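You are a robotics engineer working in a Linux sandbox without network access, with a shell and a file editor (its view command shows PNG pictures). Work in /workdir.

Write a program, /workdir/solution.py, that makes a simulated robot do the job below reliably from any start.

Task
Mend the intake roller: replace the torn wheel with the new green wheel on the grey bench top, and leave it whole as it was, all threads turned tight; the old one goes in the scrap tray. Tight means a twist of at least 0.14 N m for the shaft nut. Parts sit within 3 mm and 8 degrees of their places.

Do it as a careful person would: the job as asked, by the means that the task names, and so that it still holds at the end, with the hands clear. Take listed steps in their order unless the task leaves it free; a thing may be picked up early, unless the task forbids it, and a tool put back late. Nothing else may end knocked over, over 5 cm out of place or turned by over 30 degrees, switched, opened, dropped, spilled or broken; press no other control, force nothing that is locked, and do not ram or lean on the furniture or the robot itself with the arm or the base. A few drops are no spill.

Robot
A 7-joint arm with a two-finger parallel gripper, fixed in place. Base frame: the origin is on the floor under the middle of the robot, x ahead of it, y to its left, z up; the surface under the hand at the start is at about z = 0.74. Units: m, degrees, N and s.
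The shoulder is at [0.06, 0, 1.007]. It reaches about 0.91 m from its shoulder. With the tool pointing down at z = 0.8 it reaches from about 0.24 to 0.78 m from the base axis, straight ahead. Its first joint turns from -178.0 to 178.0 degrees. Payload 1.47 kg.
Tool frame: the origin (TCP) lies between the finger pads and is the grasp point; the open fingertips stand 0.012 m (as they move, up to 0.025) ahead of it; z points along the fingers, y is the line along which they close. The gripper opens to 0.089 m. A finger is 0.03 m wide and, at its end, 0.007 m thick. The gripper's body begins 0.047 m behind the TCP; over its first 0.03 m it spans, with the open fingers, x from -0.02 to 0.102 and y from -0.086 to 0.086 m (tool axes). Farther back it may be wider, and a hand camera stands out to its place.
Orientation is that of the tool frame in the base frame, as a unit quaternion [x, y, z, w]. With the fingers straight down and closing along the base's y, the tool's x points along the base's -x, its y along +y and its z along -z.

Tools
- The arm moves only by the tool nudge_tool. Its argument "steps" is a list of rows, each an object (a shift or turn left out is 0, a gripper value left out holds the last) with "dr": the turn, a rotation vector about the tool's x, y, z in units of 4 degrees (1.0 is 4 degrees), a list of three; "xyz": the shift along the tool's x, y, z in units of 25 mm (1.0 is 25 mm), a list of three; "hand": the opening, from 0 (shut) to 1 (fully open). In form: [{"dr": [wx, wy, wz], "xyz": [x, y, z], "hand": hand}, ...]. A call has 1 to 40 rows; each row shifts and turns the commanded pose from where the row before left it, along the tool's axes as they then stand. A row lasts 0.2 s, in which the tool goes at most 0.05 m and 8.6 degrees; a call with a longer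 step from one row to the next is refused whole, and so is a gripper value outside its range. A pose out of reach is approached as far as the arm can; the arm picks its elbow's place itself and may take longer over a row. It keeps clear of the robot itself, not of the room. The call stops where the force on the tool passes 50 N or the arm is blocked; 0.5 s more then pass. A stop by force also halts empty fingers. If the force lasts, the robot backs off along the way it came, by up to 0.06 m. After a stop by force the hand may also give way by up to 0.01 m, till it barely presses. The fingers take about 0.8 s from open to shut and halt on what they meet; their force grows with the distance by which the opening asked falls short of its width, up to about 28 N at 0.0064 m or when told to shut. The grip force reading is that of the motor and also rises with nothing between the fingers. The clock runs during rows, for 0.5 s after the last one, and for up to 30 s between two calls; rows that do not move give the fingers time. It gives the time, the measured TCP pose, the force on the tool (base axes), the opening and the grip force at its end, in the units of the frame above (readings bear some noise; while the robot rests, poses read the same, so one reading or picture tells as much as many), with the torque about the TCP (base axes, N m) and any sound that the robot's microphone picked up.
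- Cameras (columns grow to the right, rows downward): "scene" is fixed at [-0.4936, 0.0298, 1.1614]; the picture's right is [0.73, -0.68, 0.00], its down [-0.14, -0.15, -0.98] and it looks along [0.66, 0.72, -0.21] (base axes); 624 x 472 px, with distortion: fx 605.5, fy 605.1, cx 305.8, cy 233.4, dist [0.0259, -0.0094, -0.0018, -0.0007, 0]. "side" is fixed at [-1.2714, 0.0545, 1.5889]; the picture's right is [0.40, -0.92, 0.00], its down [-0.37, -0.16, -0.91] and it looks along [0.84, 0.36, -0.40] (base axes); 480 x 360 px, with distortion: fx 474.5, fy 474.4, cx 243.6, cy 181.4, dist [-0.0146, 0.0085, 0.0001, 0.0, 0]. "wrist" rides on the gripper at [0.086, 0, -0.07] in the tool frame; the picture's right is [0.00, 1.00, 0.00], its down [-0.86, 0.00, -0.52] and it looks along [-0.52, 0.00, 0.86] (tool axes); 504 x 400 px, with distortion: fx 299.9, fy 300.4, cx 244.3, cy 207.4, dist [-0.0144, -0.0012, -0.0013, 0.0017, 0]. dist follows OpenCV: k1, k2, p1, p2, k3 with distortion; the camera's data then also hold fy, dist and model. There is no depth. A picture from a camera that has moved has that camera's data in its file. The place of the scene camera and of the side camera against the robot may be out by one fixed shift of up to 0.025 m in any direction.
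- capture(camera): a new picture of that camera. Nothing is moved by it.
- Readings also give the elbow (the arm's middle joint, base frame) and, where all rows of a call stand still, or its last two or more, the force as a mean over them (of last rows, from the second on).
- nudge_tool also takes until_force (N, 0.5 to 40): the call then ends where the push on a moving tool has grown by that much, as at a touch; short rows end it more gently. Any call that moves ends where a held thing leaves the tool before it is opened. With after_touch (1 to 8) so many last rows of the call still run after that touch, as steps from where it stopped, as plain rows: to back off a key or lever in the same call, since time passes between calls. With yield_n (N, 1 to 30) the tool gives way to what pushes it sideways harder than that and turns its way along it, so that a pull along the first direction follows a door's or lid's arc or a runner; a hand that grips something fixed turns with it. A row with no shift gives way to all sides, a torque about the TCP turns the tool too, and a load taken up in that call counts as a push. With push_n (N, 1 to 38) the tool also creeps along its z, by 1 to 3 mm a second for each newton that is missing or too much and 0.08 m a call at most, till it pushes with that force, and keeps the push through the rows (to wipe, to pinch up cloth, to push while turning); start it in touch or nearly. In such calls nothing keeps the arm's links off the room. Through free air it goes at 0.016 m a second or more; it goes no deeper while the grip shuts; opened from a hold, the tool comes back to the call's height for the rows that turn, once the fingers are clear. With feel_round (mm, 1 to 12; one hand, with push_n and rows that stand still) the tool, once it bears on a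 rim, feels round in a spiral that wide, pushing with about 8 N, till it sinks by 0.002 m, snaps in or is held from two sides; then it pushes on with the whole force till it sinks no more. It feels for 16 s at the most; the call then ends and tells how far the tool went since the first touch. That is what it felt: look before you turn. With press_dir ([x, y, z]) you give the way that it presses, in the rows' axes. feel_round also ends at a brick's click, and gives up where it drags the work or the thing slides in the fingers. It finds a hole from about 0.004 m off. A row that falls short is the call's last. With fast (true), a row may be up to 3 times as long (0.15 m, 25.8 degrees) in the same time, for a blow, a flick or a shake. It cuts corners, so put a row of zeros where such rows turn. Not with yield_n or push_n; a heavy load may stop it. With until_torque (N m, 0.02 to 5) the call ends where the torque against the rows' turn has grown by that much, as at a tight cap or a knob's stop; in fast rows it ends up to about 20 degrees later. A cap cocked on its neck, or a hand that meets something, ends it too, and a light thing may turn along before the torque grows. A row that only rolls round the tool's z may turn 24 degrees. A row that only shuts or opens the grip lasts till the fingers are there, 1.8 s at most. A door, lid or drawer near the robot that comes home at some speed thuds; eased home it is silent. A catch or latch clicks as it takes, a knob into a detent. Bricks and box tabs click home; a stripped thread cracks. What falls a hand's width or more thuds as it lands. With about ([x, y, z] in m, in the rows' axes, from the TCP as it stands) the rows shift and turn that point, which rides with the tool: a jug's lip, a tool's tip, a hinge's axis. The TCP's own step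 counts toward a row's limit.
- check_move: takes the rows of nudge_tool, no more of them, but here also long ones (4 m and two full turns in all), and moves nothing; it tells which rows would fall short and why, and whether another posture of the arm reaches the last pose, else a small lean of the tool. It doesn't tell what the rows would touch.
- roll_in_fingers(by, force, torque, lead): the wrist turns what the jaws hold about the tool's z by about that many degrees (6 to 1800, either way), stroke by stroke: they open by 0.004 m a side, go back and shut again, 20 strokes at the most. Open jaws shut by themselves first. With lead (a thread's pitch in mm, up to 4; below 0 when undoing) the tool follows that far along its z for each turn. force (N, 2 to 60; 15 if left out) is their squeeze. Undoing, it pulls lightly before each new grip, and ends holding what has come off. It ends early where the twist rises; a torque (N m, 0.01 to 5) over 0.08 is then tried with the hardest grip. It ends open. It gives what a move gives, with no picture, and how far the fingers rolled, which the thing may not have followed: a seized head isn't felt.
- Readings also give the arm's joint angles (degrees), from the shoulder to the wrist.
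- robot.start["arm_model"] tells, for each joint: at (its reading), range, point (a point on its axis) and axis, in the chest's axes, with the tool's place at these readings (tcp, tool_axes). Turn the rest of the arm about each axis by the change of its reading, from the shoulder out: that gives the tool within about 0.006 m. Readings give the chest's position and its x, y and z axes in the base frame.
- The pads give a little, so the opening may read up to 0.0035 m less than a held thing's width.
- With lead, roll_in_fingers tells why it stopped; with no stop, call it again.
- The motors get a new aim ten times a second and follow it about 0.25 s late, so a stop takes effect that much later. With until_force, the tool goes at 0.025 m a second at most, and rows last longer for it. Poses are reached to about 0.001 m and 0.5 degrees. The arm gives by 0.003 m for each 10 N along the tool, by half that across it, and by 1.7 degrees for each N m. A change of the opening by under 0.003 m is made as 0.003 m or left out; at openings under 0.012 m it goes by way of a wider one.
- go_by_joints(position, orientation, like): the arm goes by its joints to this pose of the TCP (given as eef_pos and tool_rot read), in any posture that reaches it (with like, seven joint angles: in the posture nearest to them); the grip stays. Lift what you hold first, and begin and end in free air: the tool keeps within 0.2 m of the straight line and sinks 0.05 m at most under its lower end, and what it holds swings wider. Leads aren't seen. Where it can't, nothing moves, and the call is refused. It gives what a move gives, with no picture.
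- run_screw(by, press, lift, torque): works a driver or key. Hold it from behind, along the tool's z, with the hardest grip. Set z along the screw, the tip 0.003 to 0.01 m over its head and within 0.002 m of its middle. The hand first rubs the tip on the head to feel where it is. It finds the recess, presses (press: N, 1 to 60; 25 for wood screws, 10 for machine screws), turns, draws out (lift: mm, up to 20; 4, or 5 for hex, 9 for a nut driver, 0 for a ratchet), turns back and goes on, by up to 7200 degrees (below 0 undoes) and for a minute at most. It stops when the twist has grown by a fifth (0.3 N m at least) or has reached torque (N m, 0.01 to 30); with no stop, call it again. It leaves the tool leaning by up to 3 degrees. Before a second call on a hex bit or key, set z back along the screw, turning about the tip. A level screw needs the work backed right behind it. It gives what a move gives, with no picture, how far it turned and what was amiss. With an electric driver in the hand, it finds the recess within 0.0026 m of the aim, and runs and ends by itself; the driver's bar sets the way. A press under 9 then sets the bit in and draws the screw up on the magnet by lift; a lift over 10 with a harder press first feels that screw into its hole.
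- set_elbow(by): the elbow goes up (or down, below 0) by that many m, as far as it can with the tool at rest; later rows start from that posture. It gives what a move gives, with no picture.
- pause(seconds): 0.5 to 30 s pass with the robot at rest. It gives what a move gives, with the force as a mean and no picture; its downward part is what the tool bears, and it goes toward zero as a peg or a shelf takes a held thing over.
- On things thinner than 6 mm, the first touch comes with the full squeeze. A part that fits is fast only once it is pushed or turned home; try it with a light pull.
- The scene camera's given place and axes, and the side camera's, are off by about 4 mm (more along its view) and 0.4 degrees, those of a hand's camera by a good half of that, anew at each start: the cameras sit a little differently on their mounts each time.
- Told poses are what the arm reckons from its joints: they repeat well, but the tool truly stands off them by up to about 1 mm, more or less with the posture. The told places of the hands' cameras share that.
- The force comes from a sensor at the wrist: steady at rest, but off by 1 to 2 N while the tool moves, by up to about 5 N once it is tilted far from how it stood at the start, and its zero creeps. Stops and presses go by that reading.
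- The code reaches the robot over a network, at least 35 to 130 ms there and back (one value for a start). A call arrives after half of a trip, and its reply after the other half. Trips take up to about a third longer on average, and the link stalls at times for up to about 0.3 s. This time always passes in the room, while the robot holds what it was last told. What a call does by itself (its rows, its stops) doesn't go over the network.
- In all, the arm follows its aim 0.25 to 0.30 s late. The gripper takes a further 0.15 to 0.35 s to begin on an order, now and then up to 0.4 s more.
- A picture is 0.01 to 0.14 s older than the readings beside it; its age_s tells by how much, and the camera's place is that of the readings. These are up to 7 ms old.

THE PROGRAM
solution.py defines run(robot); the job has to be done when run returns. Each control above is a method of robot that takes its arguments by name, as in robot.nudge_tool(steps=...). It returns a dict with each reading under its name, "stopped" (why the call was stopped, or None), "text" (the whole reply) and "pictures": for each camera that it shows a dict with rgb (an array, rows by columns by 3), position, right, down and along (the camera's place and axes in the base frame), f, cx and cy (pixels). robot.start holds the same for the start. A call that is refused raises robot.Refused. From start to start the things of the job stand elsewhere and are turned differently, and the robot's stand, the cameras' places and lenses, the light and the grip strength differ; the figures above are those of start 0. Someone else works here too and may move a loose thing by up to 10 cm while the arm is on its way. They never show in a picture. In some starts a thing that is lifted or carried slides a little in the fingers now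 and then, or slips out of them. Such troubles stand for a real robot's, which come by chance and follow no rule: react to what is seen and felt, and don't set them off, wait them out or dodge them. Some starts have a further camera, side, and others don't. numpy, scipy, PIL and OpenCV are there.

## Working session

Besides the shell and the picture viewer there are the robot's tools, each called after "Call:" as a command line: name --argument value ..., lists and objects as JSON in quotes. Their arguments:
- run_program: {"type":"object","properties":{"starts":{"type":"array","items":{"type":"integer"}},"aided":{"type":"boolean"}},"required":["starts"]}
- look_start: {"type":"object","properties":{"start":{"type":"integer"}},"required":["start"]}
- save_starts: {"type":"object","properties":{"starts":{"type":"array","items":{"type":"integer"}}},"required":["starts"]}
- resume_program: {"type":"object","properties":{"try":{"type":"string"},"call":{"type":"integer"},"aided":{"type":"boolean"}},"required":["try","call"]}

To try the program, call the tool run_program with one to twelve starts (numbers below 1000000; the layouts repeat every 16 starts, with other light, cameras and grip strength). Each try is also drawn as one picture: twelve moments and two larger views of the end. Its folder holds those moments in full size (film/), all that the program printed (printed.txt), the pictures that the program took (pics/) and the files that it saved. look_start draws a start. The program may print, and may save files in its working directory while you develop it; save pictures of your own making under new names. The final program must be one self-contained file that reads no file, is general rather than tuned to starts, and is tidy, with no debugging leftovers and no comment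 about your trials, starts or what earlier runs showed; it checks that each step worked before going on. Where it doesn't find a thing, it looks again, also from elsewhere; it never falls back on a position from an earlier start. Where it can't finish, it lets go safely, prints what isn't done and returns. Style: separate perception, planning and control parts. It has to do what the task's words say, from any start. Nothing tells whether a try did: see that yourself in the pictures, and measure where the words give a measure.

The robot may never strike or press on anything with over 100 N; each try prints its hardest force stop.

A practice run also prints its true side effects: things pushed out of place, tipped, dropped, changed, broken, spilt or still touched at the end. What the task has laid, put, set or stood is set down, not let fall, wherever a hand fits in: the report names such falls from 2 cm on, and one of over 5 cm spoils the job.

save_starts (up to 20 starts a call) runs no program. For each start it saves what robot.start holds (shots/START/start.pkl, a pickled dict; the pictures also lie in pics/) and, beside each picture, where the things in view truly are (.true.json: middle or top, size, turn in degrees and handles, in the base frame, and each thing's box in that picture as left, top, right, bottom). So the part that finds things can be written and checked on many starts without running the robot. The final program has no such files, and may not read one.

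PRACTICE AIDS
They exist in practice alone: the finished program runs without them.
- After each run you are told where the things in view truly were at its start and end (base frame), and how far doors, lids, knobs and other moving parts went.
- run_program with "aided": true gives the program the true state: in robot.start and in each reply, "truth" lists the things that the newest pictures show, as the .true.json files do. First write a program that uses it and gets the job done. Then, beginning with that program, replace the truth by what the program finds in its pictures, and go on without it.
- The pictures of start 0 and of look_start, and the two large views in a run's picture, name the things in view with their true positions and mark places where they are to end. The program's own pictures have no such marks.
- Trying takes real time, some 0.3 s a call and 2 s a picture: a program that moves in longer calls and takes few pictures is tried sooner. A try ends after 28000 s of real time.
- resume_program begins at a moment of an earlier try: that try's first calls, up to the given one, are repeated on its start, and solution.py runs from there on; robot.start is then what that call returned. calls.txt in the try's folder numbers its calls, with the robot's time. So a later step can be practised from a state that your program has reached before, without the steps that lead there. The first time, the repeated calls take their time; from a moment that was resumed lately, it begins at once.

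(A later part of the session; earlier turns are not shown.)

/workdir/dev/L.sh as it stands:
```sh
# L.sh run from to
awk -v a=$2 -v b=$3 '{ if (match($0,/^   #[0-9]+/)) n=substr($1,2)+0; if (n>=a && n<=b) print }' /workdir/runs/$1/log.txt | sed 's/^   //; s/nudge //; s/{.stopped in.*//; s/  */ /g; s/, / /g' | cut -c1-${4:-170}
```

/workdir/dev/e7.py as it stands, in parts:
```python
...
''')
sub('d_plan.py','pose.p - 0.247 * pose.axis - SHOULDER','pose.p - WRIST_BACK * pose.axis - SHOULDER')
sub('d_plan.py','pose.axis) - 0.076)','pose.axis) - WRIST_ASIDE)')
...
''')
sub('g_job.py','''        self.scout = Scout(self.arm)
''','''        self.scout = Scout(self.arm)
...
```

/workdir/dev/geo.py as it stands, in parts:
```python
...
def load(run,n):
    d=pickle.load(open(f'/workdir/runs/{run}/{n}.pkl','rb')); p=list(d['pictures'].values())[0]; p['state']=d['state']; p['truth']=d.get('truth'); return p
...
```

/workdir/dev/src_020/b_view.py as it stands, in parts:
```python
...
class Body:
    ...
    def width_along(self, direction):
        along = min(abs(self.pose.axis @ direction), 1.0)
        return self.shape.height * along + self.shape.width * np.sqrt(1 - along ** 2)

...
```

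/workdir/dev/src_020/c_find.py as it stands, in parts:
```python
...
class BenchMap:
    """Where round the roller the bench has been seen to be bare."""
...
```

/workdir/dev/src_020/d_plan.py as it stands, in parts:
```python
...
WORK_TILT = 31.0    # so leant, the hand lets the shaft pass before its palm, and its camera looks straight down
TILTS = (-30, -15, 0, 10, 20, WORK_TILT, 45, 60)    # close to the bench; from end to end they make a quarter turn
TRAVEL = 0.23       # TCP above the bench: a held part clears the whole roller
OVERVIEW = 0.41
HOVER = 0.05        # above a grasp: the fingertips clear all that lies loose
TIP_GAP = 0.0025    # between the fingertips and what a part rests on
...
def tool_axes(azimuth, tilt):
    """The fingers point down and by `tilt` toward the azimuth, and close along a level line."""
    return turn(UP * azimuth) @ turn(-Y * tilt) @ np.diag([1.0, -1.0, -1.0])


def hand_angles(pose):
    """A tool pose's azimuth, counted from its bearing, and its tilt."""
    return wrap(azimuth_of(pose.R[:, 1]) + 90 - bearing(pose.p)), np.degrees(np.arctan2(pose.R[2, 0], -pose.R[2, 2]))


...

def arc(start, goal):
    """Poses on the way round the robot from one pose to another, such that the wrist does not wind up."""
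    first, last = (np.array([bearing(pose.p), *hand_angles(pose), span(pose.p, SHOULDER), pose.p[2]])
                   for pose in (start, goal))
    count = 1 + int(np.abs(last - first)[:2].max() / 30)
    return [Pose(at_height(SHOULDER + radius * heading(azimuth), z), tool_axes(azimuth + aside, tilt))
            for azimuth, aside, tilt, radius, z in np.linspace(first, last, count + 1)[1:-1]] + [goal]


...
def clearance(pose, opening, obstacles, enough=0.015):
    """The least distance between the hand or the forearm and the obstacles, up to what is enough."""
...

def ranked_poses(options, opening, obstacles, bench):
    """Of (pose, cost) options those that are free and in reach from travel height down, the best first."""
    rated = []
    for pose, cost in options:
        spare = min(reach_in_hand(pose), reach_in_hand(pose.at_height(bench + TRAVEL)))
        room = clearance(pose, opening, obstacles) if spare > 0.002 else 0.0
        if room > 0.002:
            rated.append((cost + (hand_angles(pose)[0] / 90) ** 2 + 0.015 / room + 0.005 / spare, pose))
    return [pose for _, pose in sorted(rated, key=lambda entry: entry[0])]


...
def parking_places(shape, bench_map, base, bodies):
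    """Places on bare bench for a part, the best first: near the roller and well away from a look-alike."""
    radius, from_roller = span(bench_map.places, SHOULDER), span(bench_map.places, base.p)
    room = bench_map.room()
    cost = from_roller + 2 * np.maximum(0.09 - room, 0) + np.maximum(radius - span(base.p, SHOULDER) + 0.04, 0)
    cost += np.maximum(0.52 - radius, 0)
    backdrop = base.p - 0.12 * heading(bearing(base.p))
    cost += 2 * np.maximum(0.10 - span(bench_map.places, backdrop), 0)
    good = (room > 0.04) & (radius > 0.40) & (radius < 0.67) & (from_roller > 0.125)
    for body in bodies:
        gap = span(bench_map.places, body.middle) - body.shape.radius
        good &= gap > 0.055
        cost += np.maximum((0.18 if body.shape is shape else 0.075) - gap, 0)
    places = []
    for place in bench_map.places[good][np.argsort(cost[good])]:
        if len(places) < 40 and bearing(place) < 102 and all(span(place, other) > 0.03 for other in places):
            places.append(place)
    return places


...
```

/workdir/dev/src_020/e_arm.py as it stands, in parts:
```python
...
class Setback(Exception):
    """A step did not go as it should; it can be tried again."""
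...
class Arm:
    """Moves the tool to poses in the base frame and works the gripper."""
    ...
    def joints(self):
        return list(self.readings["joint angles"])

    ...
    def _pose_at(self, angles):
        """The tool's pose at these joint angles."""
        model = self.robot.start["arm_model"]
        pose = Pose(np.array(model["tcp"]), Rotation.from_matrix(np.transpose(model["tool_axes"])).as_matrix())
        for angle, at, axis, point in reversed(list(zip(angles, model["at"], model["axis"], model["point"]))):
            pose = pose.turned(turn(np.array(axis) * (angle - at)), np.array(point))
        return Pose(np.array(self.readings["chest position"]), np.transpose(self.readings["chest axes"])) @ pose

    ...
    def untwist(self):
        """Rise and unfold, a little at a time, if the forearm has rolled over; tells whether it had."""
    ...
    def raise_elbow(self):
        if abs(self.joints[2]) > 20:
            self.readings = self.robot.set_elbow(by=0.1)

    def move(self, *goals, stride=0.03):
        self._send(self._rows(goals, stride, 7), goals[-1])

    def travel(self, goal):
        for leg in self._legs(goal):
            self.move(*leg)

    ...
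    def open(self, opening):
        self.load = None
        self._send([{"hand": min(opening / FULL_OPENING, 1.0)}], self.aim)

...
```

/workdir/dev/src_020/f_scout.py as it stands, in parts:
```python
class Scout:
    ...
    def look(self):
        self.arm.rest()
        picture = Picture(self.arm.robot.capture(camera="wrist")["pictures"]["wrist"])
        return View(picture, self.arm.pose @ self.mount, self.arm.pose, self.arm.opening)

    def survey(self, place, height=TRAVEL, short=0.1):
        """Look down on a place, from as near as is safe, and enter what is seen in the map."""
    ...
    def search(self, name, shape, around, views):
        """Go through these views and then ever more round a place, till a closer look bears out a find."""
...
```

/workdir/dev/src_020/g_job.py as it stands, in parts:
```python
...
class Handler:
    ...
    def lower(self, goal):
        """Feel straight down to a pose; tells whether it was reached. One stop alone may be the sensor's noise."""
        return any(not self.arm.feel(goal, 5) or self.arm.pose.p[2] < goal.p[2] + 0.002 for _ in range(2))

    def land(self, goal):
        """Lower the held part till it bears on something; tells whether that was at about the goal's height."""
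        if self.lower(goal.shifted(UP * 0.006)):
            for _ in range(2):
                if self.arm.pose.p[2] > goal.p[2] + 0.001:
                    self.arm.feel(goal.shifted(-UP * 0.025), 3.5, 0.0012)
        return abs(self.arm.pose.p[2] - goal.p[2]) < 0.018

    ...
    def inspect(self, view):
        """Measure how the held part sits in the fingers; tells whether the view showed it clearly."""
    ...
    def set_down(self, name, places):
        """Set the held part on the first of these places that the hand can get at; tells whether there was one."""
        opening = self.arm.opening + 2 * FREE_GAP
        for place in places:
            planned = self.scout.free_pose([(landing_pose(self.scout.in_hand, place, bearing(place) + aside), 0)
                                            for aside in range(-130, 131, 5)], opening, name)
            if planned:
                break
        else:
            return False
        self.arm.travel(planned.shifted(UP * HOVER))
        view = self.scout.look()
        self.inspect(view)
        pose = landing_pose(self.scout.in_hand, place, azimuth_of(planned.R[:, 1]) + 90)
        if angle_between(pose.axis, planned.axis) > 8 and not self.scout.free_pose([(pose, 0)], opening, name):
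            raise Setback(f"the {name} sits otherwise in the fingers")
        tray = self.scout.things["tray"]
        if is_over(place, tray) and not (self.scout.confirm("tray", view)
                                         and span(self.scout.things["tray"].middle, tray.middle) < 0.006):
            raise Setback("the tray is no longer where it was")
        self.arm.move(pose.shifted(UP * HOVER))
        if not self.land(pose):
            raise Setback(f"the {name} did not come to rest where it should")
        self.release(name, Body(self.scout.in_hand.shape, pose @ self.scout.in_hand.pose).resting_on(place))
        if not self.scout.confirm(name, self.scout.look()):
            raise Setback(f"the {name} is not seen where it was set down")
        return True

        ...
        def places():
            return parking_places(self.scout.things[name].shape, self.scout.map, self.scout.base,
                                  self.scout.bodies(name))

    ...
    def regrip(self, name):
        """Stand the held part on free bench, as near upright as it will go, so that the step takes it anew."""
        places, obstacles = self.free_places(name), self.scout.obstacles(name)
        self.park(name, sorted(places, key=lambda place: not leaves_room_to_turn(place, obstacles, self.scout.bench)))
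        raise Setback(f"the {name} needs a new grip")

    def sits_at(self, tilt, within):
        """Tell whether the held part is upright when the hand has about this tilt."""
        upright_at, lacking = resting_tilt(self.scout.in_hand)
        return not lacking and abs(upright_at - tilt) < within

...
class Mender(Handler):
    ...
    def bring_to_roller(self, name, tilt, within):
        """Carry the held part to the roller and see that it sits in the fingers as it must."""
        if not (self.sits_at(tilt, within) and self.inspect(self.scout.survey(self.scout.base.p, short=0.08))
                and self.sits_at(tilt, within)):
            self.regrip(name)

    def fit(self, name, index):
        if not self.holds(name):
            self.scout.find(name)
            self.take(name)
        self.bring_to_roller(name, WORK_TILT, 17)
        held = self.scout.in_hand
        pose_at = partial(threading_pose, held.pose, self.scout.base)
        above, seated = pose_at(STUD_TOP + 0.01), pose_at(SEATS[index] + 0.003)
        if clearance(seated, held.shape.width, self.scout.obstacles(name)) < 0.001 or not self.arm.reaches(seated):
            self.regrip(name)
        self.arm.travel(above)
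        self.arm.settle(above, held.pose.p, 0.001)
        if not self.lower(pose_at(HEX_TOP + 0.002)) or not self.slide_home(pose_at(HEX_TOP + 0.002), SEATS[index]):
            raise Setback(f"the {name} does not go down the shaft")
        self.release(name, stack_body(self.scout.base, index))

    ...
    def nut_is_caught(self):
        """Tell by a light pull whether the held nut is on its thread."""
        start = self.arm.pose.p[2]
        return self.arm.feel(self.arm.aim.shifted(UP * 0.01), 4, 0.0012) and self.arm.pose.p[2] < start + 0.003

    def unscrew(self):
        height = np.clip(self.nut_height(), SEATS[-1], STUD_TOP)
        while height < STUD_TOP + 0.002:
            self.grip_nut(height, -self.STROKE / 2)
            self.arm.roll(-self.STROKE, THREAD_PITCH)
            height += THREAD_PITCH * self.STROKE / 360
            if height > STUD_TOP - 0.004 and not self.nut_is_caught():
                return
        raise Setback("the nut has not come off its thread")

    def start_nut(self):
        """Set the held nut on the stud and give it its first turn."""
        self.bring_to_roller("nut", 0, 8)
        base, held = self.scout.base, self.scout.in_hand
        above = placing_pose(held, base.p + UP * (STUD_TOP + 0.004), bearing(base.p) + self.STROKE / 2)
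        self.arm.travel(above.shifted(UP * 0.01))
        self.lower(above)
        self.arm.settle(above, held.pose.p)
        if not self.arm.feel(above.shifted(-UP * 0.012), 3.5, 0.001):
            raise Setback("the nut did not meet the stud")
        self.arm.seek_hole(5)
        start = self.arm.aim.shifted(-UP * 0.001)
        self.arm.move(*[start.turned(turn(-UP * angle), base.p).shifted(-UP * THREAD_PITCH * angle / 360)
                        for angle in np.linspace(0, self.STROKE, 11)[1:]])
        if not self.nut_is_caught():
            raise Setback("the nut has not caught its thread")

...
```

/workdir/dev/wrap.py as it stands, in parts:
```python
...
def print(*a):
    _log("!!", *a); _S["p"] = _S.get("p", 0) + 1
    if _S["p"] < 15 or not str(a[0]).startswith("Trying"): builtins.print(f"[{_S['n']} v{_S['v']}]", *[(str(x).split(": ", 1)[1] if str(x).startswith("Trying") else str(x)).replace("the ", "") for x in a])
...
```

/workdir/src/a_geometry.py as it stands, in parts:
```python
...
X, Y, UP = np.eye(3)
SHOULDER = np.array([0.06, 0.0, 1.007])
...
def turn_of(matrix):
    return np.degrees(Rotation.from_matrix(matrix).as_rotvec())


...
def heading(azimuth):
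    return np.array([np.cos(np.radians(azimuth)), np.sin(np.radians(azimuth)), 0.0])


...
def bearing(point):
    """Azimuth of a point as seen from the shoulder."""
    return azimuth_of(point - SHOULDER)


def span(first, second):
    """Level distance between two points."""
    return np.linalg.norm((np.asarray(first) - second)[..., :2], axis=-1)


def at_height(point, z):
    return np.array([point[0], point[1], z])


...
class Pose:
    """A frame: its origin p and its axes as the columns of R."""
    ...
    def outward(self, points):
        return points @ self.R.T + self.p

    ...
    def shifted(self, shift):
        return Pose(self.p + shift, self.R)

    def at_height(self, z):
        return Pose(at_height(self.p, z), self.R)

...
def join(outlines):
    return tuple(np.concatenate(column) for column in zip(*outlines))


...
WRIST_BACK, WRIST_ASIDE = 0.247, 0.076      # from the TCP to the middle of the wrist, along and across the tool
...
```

```bash
cd /workdir && python - <<'E'
def sub(f,a,b):
    s=open('src/'+f).read(); assert s.count(a)==1,(f,a,s.count(a)); open('src/'+f,'w').write(s.replace(a,b))
sub('d_plan.py','''OVERVIEW = 0.41
''','''CARRY = 0.085       # and here it clears all that lies loose
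OVERVIEW = 0.41
''')
sub('d_plan.py','''def arc(start, goal):''','''def arc(start, goal, stride=np.inf, sweep=30):''')
sub('d_plan.py','''    count = 1 + int(np.abs(last - first)[:2].max() / 30)
''','''    count = 1 + int(max(span(start.p, goal.p) / stride, np.abs(last - first)[:3].max() / sweep))
''')
sub('d_plan.py','''def ranked_poses(''','''def lowest_level(pose, held, obstacles, bench, margin=0.02):
    """The least height of a pose at which the hand and a part in it keep a margin from the obstacles."""
    size = np.hypot(held.shape.radius, held.shape.height / 2)
    for z in bench + np.arange(CARRY, TRAVEL, 0.02):
        trial = pose.at_height(z)
        if (np.linalg.norm(obstacles - trial.outward(held.middle), axis=1).min() - size >= margin
                and clearance(trial, held.width_along(Y), obstacles, margin) >= margin):
            return z
    return bench + TRAVEL


def low_route(start, goal, held, obstacles, bench):
    """The way to a pose on which a held part is no higher than it has to be, so that it cannot fall far."""
    poses = [start, *arc(start, goal, 0.025, 6)]
    levels = ndimage.maximum_filter1d([lowest_level(pose, held, obstacles, bench) for pose in poses], 3)
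    return [pose.at_height(z) for pose, z in zip(poses, levels)] + [goal]


def ranked_poses(''')
sub('g_job.py','''    def land(self, goal):''','''    def carry(self, goal):
        obstacles = self.scout.obstacles(self.scout.held)
        self.arm.move(*low_route(self.arm.aim, goal, self.scout.in_hand, obstacles, self.scout.bench))

    def carry_before_roller(self, aside, tilt):
        """Carry the held part to a low place in front of the roller, with the hand at these angles."""
        base, obstacles = self.scout.base, self.scout.obstacles(self.scout.held)
        pose = Pose(base.p - FORECOURT * heading(bearing(base.p)), tool_axes(bearing(base.p) + aside, tilt))
        self.carry(pose.at_height(lowest_level(pose, self.scout.in_hand, obstacles, self.scout.bench)))

    def land(self, goal):''')
sub('d_plan.py','''HOVER = 0.05 ''','''FORECOURT = 0.125   # from the shaft toward the robot: where a held part is looked at before it goes on
HOVER = 0.05 ''')
sub('d_plan.py','''    backdrop = base.p - 0.12 * heading(bearing(base.p))
    cost += 2 * np.maximum(0.10 - span(bench_map.places, backdrop), 0)
''','''    cost += 2 * np.maximum(0.10 - span(bench_map.places, base.p - FORECOURT * heading(bearing(base.p))), 0)
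''')
sub('g_job.py','''        self.arm.travel(planned.shifted(UP * HOVER))''','''        self.carry(planned.shifted(UP * HOVER))''')
sub('g_job.py','''        if not (self.sits_at(tilt, within) and self.inspect(self.scout.survey(self.scout.base.p, short=0.08))
                and self.sits_at(tilt, within)):
            self.regrip(name)
''','''        if not self.sits_at(tilt, within):
            self.regrip(name)
        self.carry_before_roller(0, WORK_TILT)
        if self.arm.untwist():
            self.carry_before_roller(0, WORK_TILT)
        self.arm.raise_elbow()
        if not (self.inspect(self.scout.look()) and self.sits_at(tilt, within)):
            self.regrip(name)
''')
sub('g_job.py','''        self.arm.travel(above)
''','''        self.carry(above)
''')
sub('g_job.py','''not self.nut_is_caught():
                return
''','''not self.nut_is_caught():
                return self.carry_before_roller(self.STROKE / 2, 0)
''')
sub('g_job.py','''        self.arm.travel(above.shifted(UP * 0.01))
        self.lower(above)
''','''        self.carry_before_roller(*hand_angles(above))
        self.carry(above.shifted(UP * 0.01))
        if not self.lower(above):
            raise Setback("the nut met something above the stud")
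''')
E
sh dev/mk.sh; cat dev/inj.py; grep -n "survey(" src/*.py | cut -c1-140
```

```text
2055 solution.py
_INJ.update(rate=1.1, left=4, salt=1)
src/f_scout.py:57:    def survey(self, place, height=TRAVEL, short=0.1):
src/f_scout.py:109:        views = [self.survey(self.base.p + aside * heading(bearing(self.base.p) + 90), OVERVIEW, 0.12)
src/f_scout.py:122:        view = self.survey(last.middle)
src/f_scout.py:149:        above = self.survey(find.middle)
src/f_scout.py:176:        for view in itertools.chain(views, (self.survey(*stop) for stop in search_route(around))):
src/g_job.py:137:        self.scout.survey((places() or [self.scout.base.p])[0])
```

Call:
run_program --starts '[66,72,67,79]' --aided true

```text
start 66: the program ran to its end; ended at 740 s after 416 calls; force stops 0; side effects: none; picture: runs/024_start66/film.png
truly, at the start (base frame, m): roller pulley middle [0.565, 0.183, 0.778], turned -90.0 degrees; green wheel middle [0.565, 0.183, 0.797], turned -90.0 degrees; hex spacer middle [0.565, 0.183, 0.818], turned -90.0 degrees; green wheel middle [0.471, 0.166, 0.751], turned 107.0 degrees; hex spacer middle [0.565, 0.183, 0.86], turned -90.0 degrees; green wheel middle [0.565, 0.183, 0.88], turned -90.0 degrees; shaft collar middle [0.565, 0.183, 0.897], turned -90.0 degrees; shaft nut middle [0.565, 0.183, 0.912], turned -90.0 degrees; torn wheel middle [0.565, 0.183, 0.839], turned -90.0 degrees; scrap tray top [0.499, -0.091, 0.744], turned -8.0 degrees; scrap tray middle [0.499, -0.091, 0.76], turned -8.0 degrees
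truly, at the end (base frame, m): roller pulley middle [0.565, 0.183, 0.778], turned -90.0 degrees; green wheel middle [0.565, 0.183, 0.797], turned -90.0 degrees; hex spacer middle [0.565, 0.183, 0.818], turned -90.0 degrees; green wheel middle [0.565, 0.183, 0.839], turned 90.0 degrees; hex spacer middle [0.565, 0.183, 0.859], turned -92.0 degrees; green wheel middle [0.565, 0.183, 0.88], turned -90.0 degrees; shaft collar middle [0.565, 0.183, 0.897], turned -89.0 degrees; shaft nut middle [0.565, 0.183, 0.912], turned 0.0 degrees; torn wheel middle [0.497, -0.091, 0.755], turned -117.0 degrees; scrap tray top [0.499, -0.091, 0.744], turned -8.0 degrees; intake roller leaflet middle [0.78, 0.164, 0.873], turned -75.0 degrees; scrap tray middle [0.499, -0.091, 0.76], turned -8.0 degrees; guard nut middle [0.54, 0.472, 0.758], turned -90.0 degrees; guard nut middle [0.54, 0.522, 0.758], turned -90.0 degrees; fuse guard middle [0.616, 0.547, 0.763], turned -90.0 degrees; guard board middle [0.58, 0.547, 0.751], turned -90.0 degrees
[416 v43] The roller is mended.

start 72: the program ran to its end; ended at 797 s after 456 calls; force stops 0; side effects: none; picture: runs/024_start72/film.png
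truly, at the start (base frame, m): roller pulley middle [0.483, 0.458, 0.778], turned -45.0 degrees; green wheel middle [0.483, 0.458, 0.797], turned -45.0 degrees; hex spacer middle [0.483, 0.458, 0.818], turned -45.0 degrees; green wheel middle [0.53, 0.541, 0.751], turned -51.0 degrees; hex spacer middle [0.483, 0.458, 0.86], turned -45.0 degrees; green wheel middle [0.483, 0.458, 0.88], turned -45.0 degrees; shaft collar middle [0.483, 0.458, 0.897], turned -45.0 degrees; shaft nut middle [0.483, 0.458, 0.912], turned -45.0 degrees; torn wheel middle [0.483, 0.458, 0.839], turned -45.0 degrees; scrap tray top [0.605, 0.304, 0.744], turned 76.0 degrees
truly, at the end (base frame, m): roller pulley middle [0.483, 0.458, 0.778], turned -45.0 degrees; green wheel middle [0.483, 0.458, 0.797], turned -45.0 degrees; hex spacer middle [0.483, 0.458, 0.818], turned -45.0 degrees; green wheel middle [0.483, 0.458, 0.839], turned -45.0 degrees; hex spacer middle [0.483, 0.458, 0.859], turned -44.0 degrees; green wheel middle [0.483, 0.458, 0.88], turned -45.0 degrees; shaft collar middle [0.483, 0.458, 0.897], turned -45.0 degrees; shaft nut middle [0.483, 0.458, 0.912], turned 43.0 degrees; torn wheel middle [0.605, 0.303, 0.755], turned -18.0 degrees; scrap tray top [0.606, 0.304, 0.744], turned 76.0 degrees; scrap tray middle [0.606, 0.304, 0.76], turned 76.0 degrees; intake roller leaflet middle [0.649, 0.67, 0.873], turned -51.0 degrees; guard nut middle [0.261, 0.645, 0.758], turned -45.0 degrees; guard nut middle [0.225, 0.68, 0.758], turned -45.0 degrees; fuse guard middle [0.261, 0.751, 0.763], turned -45.0 degrees; guard board middle [0.236, 0.726, 0.751], turned -45.0 degrees
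[238 v30] new wheel needs a new grip.
[272 v35] upper spacer is no longer as it was.
[456 v52] The roller is mended.

start 67: the program ran to its end; ended at 729 s after 427 calls; force stops 0; side effects: none; picture: runs/024_start67/film.png
truly, at the start (base frame, m): roller pulley middle [0.168, 0.615, 0.778], turned 0.0 degrees; green wheel middle [0.168, 0.615, 0.797], turned 0.0 degrees; hex spacer middle [0.167, 0.615, 0.818], turned 0.0 degrees; green wheel middle [0.236, 0.709, 0.751], turned -99.0 degrees; hex spacer middle [0.167, 0.615, 0.86], turned 0.0 degrees; green wheel middle [0.167, 0.615, 0.88], turned 0.0 degrees; shaft collar middle [0.167, 0.615, 0.897], turned 0.0 degrees; shaft nut middle [0.167, 0.615, 0.912], turned 0.0 degrees; torn wheel middle [0.167, 0.615, 0.839], turned 0.0 degrees; scrap tray top [0.36, 0.54, 0.744], turned -23.0 degrees
truly, at the end (base frame, m): roller pulley middle [0.168, 0.615, 0.778], turned 0.0 degrees; green wheel middle [0.168, 0.615, 0.797], turned 0.0 degrees; hex spacer middle [0.168, 0.615, 0.818], turned 0.0 degrees; green wheel middle [0.168, 0.615, 0.839], turned 180.0 degrees; hex spacer middle [0.168, 0.615, 0.86], turned 0.0 degrees; green wheel middle [0.167, 0.615, 0.88], turned 0.0 degrees; shaft collar middle [0.168, 0.615, 0.897], turned 1.0 degrees; shaft nut middle [0.168, 0.615, 0.912], turned 94.0 degrees; torn wheel middle [0.36, 0.539, 0.755], turned -14.0 degrees; scrap tray top [0.361, 0.541, 0.744], turned -23.0 degrees; scrap tray middle [0.361, 0.541, 0.76], turned -23.0 degrees; intake roller leaflet middle [0.291, 0.898, 0.873], turned -14.0 degrees; guard nut middle [-0.121, 0.59, 0.758], turned 0.0 degrees; guard nut middle [-0.171, 0.59, 0.758], turned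 0.0 degrees; fuse guard middle [-0.196, 0.666, 0.763], turned 0.0 degrees; guard board middle [-0.196, 0.63, 0.751], turned 0.0 degrees
[273 v32] it found no way there; nothing moved.
[277 v32] it found no way there; nothing moved.
[281 v32] it found no way there; nothing moved.
[424 v42] The roller is mended.

start 79: the program ran to its end; ended at 712 s after 395 calls; force stops 0; side effects: none; picture: runs/024_start79/film.png
truly, at the start (base frame, m): roller pulley middle [0.599, -0.341, 0.778], turned -135.0 degrees; green wheel middle [0.599, -0.341, 0.797], turned -135.0 degrees; hex spacer middle [0.599, -0.341, 0.818], turned -135.0 degrees; green wheel middle [0.713, -0.384, 0.751], turned -149.0 degrees; hex spacer middle [0.599, -0.341, 0.86], turned -135.0 degrees; green wheel middle [0.599, -0.341, 0.88], turned -135.0 degrees; shaft collar middle [0.599, -0.341, 0.897], turned -135.0 degrees; shaft nut middle [0.599, -0.341, 0.912], turned -135.0 degrees; torn wheel middle [0.599, -0.341, 0.839], turned -135.0 degrees; scrap tray top [0.426, -0.435, 0.744], turned -166.0 degrees
truly, at the end (base frame, m): roller pulley middle [0.599, -0.341, 0.778], turned -135.0 degrees; green wheel middle [0.599, -0.341, 0.797], turned -135.0 degrees; hex spacer middle [0.599, -0.341, 0.818], turned -135.0 degrees; green wheel middle [0.599, -0.341, 0.839], turned -135.0 degrees; hex spacer middle [0.599, -0.341, 0.859], turned -135.0 degrees; green wheel middle [0.599, -0.341, 0.88], turned -135.0 degrees; shaft collar middle [0.599, -0.341, 0.897], turned -137.0 degrees; shaft nut middle [0.599, -0.341, 0.912], turned -49.0 degrees; torn wheel middle [0.426, -0.435, 0.755], turned -177.0 degrees; scrap tray top [0.426, -0.435, 0.744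], turned -166.0 degrees; scrap tray middle [0.426, -0.435, 0.76], turned -166.0 degrees; intake roller leaflet middle [0.795, -0.582, 0.873], turned -135.0 degrees; guard nut middle [0.786, -0.119, 0.758], turned -135.0 degrees; guard nut middle [0.821, -0.084, 0.758], turned -135.0 degrees; fuse guard middle [0.893, -0.12, 0.763], turned -135.0 degrees; guard board middle [0.867, -0.095, 0.751], turned -135.0 degrees
[395 v42] The roller is mended.
```

```bash
cd /workdir && sh dev/L.sh 024_start67 262 296 125 | sed 's/F \[.*op/op/'; sed -n 268,292p runs/024_start67/calls.txt | cut -c1-60 | tr '\n' ';'; echo; grep -h "  held" runs/024_start*/log.txt | sed -E 's/.*held (\w+) mid \[[^]]* ([0-9.]+) *\].* (s0\S+) .* d (\[.*\]) dyaw (\S+).*/\1 \2 \3 \4 \5/; s/  */ /g' | awk '$2>803' | tr '\n' '|'; python - <<'E'
import pickle
for v in (30,31,32,33): print(pickle.load(open(f'/workdir/runs/024_start67/v{v}.pkl','rb'))['state']['joint angles'])
E
```

```text
#262 t449.9 n3 [-26.8 485.7 969.2] [-20.3 31. ] op 66.7 0.2 
#263 t452.1 n6 [-27.1 486.2 819.2] [-20.3 31. ] op 66.7 0.1 
 VIEW v32
 rest WHEEL mid [-24.2 494.7 750.1] yaw 130 tilt 0 s0.57 TRUE green wheel d [-1.2 -0.3 -0.9] dyaw 0.7 tilt 0
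#266 t456.9 n13 f5 [-25.8 484.6 770.4] [-20.2 31. ] op 66.7 0.2 
#267 t457.6 n1 [-25.6 485.8 768.2] [-20.2 31. ] op 66.7 0.1 
#268 t459.0 n1 [-25.7 485.6 768.5] [-20.2 31. ] op 50.5 28.3 
#269 t460.8 n6 [-25.8 485.6 817.9] [-20.3 31. ] op 50.5 27.8 
#270 t463.3 n9 [145.2 492.4 824.3] [ 0.1 30.9] op 50.5 27.6 
#271 t465.6 n7 [ 144.7 491.4 1019.1] [-0.1 31.1] op 50.5 27.6 
!! Trying to put on the top wheel: it found no way there; nothing moved.
> back_off
> fit top wheel 5
#274 t470.5 n11 [144.4 492.5 824.5] [-0.1 30.9] op 50.5 28.0 
#275 t472.7 n7 [ 144.4 491.6 1019.9] [-0. 30.9] op 50.5 27.9 
!! Trying to put on the top wheel: it found no way there; nothing moved.
> back_off
> fit top wheel 5
#278 t477.6 n11 [144.6 491.8 824.8] [-0. 31.] op 50.5 28.2 
#279 t479.9 n7 [ 145. 491.6 1020. ] [ 0. 31.] op 50.5 28.0 
!! Trying to put on the top wheel: it found no way there; nothing moved.
> back_off
> fit top wheel 5
#282 t484.8 n11 [144.6 492. 824.8] [-0. 31.] op 50.5 27.5 
#283 t487.1 n7 [ 144.5 491.4 1020.3] [-0. 31.] op 50.5 27.3 
#290 t496.0 go_by n0 [ 157.8 565.6 1064. ] [ 0.2 25. ] op 50.5 27.9 
#291 t499.0 n12 [144.6 492.5 824. ] [ 0.1 31. ] op 50.5 27.8 
 VIEW v33
 held WHEEL mid [146.5 502.5 802.3] yaw 79 tilt 8 s0.58 slid [-1.3 0.1 3.5] [ 0.4 -7.7 -0.7] TRUE green wheel d [-1.5 0.5 -1.
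#295 t505.8 n11 [161.6 603.8 955. ] [-10.6 38.7] op 50.5 27.5 
#296 t507.5 n6 f5 [161.8 603.3 934.4] [-10.6 38.7] op 50.5 28.3 
> slide_home
268 459.0 s nudge_tool;269 460.8 s nudge_tool;270 463.3 s nudge_tool;271 465.6 s nudge_tool;272 466.7 s go_by_joints;273 467.6 s go_by_joints;274 470.5 s nudge_tool;275 472.7 s nudge_tool;276 473.7 s go_by_joints;277 474.7 s go_by_joints;278 477.6 s nudge_tool;279 479.9 s nudge_tool;280 481.0 s go_by_joints;281 481.9 s go_by_joints;282 484.8 s nudge_tool;283 487.1 s nudge_tool;284 488.2 s go_by_joints;285 489.1 s go_by_joints;286 491.4 s go_by_joints;287 492.3 s go_by_joints;288 493.6 s go_by_joints;289 494.5 s go_by_joints;290 496.0 s go_by_joints;291 499.0 s nudge_tool;292 500.1 s pause;
TORN_WHEEL 805.1 s0.41 [-0.4 0.8 -0.9] -0.5|WHEEL 805.5 s0.58 [-0.9 0.2 -1.5] 0.1|WHEEL 805.1 s0.58 [-0.7 -0.1 -0.9] -0.4|NUT 806.8 s0.56 [-1.2 0.6 -1.2] -22.3|TORN_WHEEL 804.5 s0.49 [-1.2 1.1 -1.5] 0.1|WHEEL 804.4 s0.57 [-1.4 0.7 -1.6] 0.6|NUT 807.3 s0.51 [-1.2 0.3 0.3] -21.4|TORN_WHEEL 804.6 s0.50 [-0.2 0.2 -1.4] -0.1|WHEEL 805.3 s0.57 [-0.4 -0.1 -0.7] -0.1|WHEEL 804.9 s0.55 [ 0.1 -0.1 -1.1] -0.2|NUT 808. s0.55 [ 0.4 -0. 0. ] -18.1|TORN_WHEEL 806.2 s0.45 [ 0.2 0.9 -0.8] 0.1|WHEEL 805.2 s0.56 [-0.9 0.6 -0.8] 0.5|WHEEL 806.2 s0.56 [-0.1 1.1 -0.8] -0.3|NUT 808.4 s0.56 [-0.2 1. -0.6] -17.8|[81.2, 10.8, -4.2, 146.8, -15.3, -8.9, 12.8]
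[79.8, -29.4, 21.8, 154.6, 24.3, 23.4, -17.4]
[51.6, 15.7, 45.8, 136.8, -87.5, 17.9, 95.8]
[79.8, 11.6, -7.4, 144.3, -39.5, -8.5, 33.5]
```

```bash
cd /workdir && ls shots | head -3 && OMP_NUM_THREADS=1 python - <<'E'
import pickle,types,glob
exec(''.join(open(f).read() for f in sorted(glob.glob('src/*.py'))))
st=pickle.load(open(sorted(glob.glob('shots/*/start.pkl'))[0],'rb'))
arm=Arm(types.SimpleNamespace(start=st))
def j6(r,z,tilt):
    goal=Pose(np.array([0.06+r,0,0.74+z]),tool_axes(0,tilt))
    def f(x):
        P=arm._pose_at([0,x[0],0,x[1],0,x[2],x[3]]); return np.r_[(P.p-goal.p)[[0,2]]*100,turn_of(P.R.T@goal.R)/5]
    return least_squares(f,[10,120,30,0]).x[2]
rows=[]
for tilt in (0,15,31,45):
    print('tilt',tilt, *[f"| z{z}: "+' '.join(f"{j6(r,z,tilt):.0f}" for r in (0.41,0.5,0.55,0.6,0.7)) for z in (0.085,0.145,0.23)])
for tilt in (-15,0,15,31,45,60):
  for z in (0.085,0.145,0.23):
    for r in (0.41,0.5,0.55,0.6,0.66):
        j=j6(r,z,tilt); w=np.array([r-WRIST_BACK*np.sin(np.radians(tilt)), 0.74+z+WRIST_BACK*np.cos(np.radians(tilt))-1.007])
        rows.append((j,r,z,tilt))
R=np.array(rows); R=R[np.abs(R[:,0]-12)<15]
A=np.c_[np.ones(len(R)),R[:,1:]]; c=np.linalg.lstsq(A,R[:,0],rcond=None)[0]; print(c,np.abs(A@c-R[:,0]).max())
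print(np.round(st['arm_model']['point'],3).tolist())
E
```

```text
0
1
10
tilt 0 | z0.085: 37 42 47 52 70 | z0.145: 48 51 55 60 78 | z0.23: 63 65 68 72 94
tilt 15 | z0.085: 15 19 22 27 39 | z0.145: 27 29 31 35 46 | z0.23: 44 43 45 48 58
tilt 31 | z0.085: -14 -9 -5 -1 10 | z0.145: 2 3 5 8 17 | z0.23: 22 19 19 21 29
tilt 45 | z0.085: -44 -35 -30 -25 -14 | z0.145: -26 -23 -20 -16 -7 | z0.23: -1 -5 -5 -3 4
[ 14.61989844  30.97189503 157.58826453  -1.52213337] 5.658548050410676
[[0.06, 0.0, 0.0], [0.06, 0.0, 0.0], [0.058, -0.013, 0.293], [0.064, 0.039, 0.295], [0.102, 0.361, 0.431], [0.102, 0.361, 0.431], [0.11, 0.436, 0.334]]
```

```bash
cd /workdir && OMP_NUM_THREADS=1 python - <<'E'
import pickle,types,glob,re
exec(''.join(open(f).read() for f in sorted(glob.glob('src/*.py'))))
done={}
for d in sorted(glob.glob('runs/0*'))[::-1]:
    k=int(d.split('start')[1].split('_')[0])%16 if re.search(r'start\d+$',d) else None
    if k is None or k in done or not glob.glob(d+'/v25.pkl'): continue
    v=pickle.load(open(d+'/v25.pkl','rb'))
    if not v.get('map') or len(v['map'])<4: continue
    b=v['base'][0]; m=BenchMap(b); ob=np.unpackbits(v['map'][3])[:len(m.places)]>0
    eq=ConvexHull(m.places[ob,:2]).equations
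    dist=lambda p:-(eq[:,:2]@p[:2]+eq[:,2]).max()
    done[k]=f"{k}: r{span(b,SHOULDER):.2f} roller {dist(b):.2f} fore {dist(b-0.13*heading(bearing(b))):.2f} parts "+' '.join(f"{dist(t[1]):.2f}" for n,t in v['things'].items() if t[1][2]<0.75 and n not in('tray','new wheel'))
for k in sorted(done): print(done[k])
E
```

```text
0: r0.67 roller 0.21 fore 0.26 parts 0.18 0.26 0.24
1: r0.62 roller 0.26 fore 0.24 parts 0.22 0.26 0.25
2: r0.54 roller 0.26 fore 0.33 parts 0.29 0.30 0.32 0.27 0.30
3: r0.62 roller 0.27 fore 0.34 parts 0.30 0.30 0.32 0.34 0.34
4: r0.63 roller 0.25 fore 0.24 parts 0.27 0.23
5: r0.62 roller 0.25 fore 0.24 parts 0.30 0.19 0.18 0.23 0.25
6: r0.58 roller 0.34 fore 0.24 parts 0.33 0.08
7: r0.63 roller 0.26 fore 0.25 parts 0.29 0.24
8: r0.62 roller 0.25 fore 0.24 parts 0.29 0.21 0.25 0.27 0.25
9: r0.58 roller 0.25 fore 0.24 parts 0.21 0.22 0.28
10: r0.64 roller 0.32 fore 0.29 parts 0.27 0.27 0.33 0.30 0.30
11: r0.63 roller 0.27 fore 0.26 parts 0.29 0.27 0.29 0.26
12: r0.63 roller 0.26 fore 0.24 parts 0.26 0.23 0.24
13: r0.64 roller 0.26 fore 0.24 parts 0.18 0.26 0.31 0.23
14: r0.62 roller 0.27 fore 0.24 parts 0.18 0.24 0.25 0.26 0.25
15: r0.64 roller 0.26 fore 0.29 parts 0.33 0.26 0.27 0.33 0.30
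```

```bash
cd /workdir && python - <<'E'
def sub(f,a,b,n=1):
    s=open('src/'+f).read(); assert s.count(a)==n,(f,a,s.count(a)); open('src/'+f,'w').write(s.replace(a,b))
sub('d_plan.py','FORECOURT = 0.125   #','FORECOURT = 0.13    #')
sub('d_plan.py','''TILTS = (-30''','''LOOK_TILT = 10.0    # low down and near the robot, more than this would stretch the wrist straight
TILTS = (-30''')
sub('d_plan.py','''    """The way to a pose on which a held part is no higher than it has to be, so that it cannot fall far."""''','''    """The way to a pose, raised only where it has to be, so that a held part cannot fall far."""''')
sub('d_plan.py','''[pose.at_height(z) for pose, z in zip(poses, levels)]''','''[pose.at_height(max(pose.p[2], z)) for pose, z in zip(poses, levels)]''')
sub('g_job.py','self.carry_before_roller(0, WORK_TILT)','self.carry_before_roller(0, LOOK_TILT)',2)
E
cat >> dev/wrap.py <<'E'
_untwist = Arm.untwist
def _untwist2(self):
    if abs(self.joints[4]) > 80: print("UNTWIST", np.round(self.joints[4:6]))
    return _untwist(self)
Arm.untwist = _untwist2
E
sh dev/mk.sh dev dev/inj.py
```

```text
2062 solution.py
```

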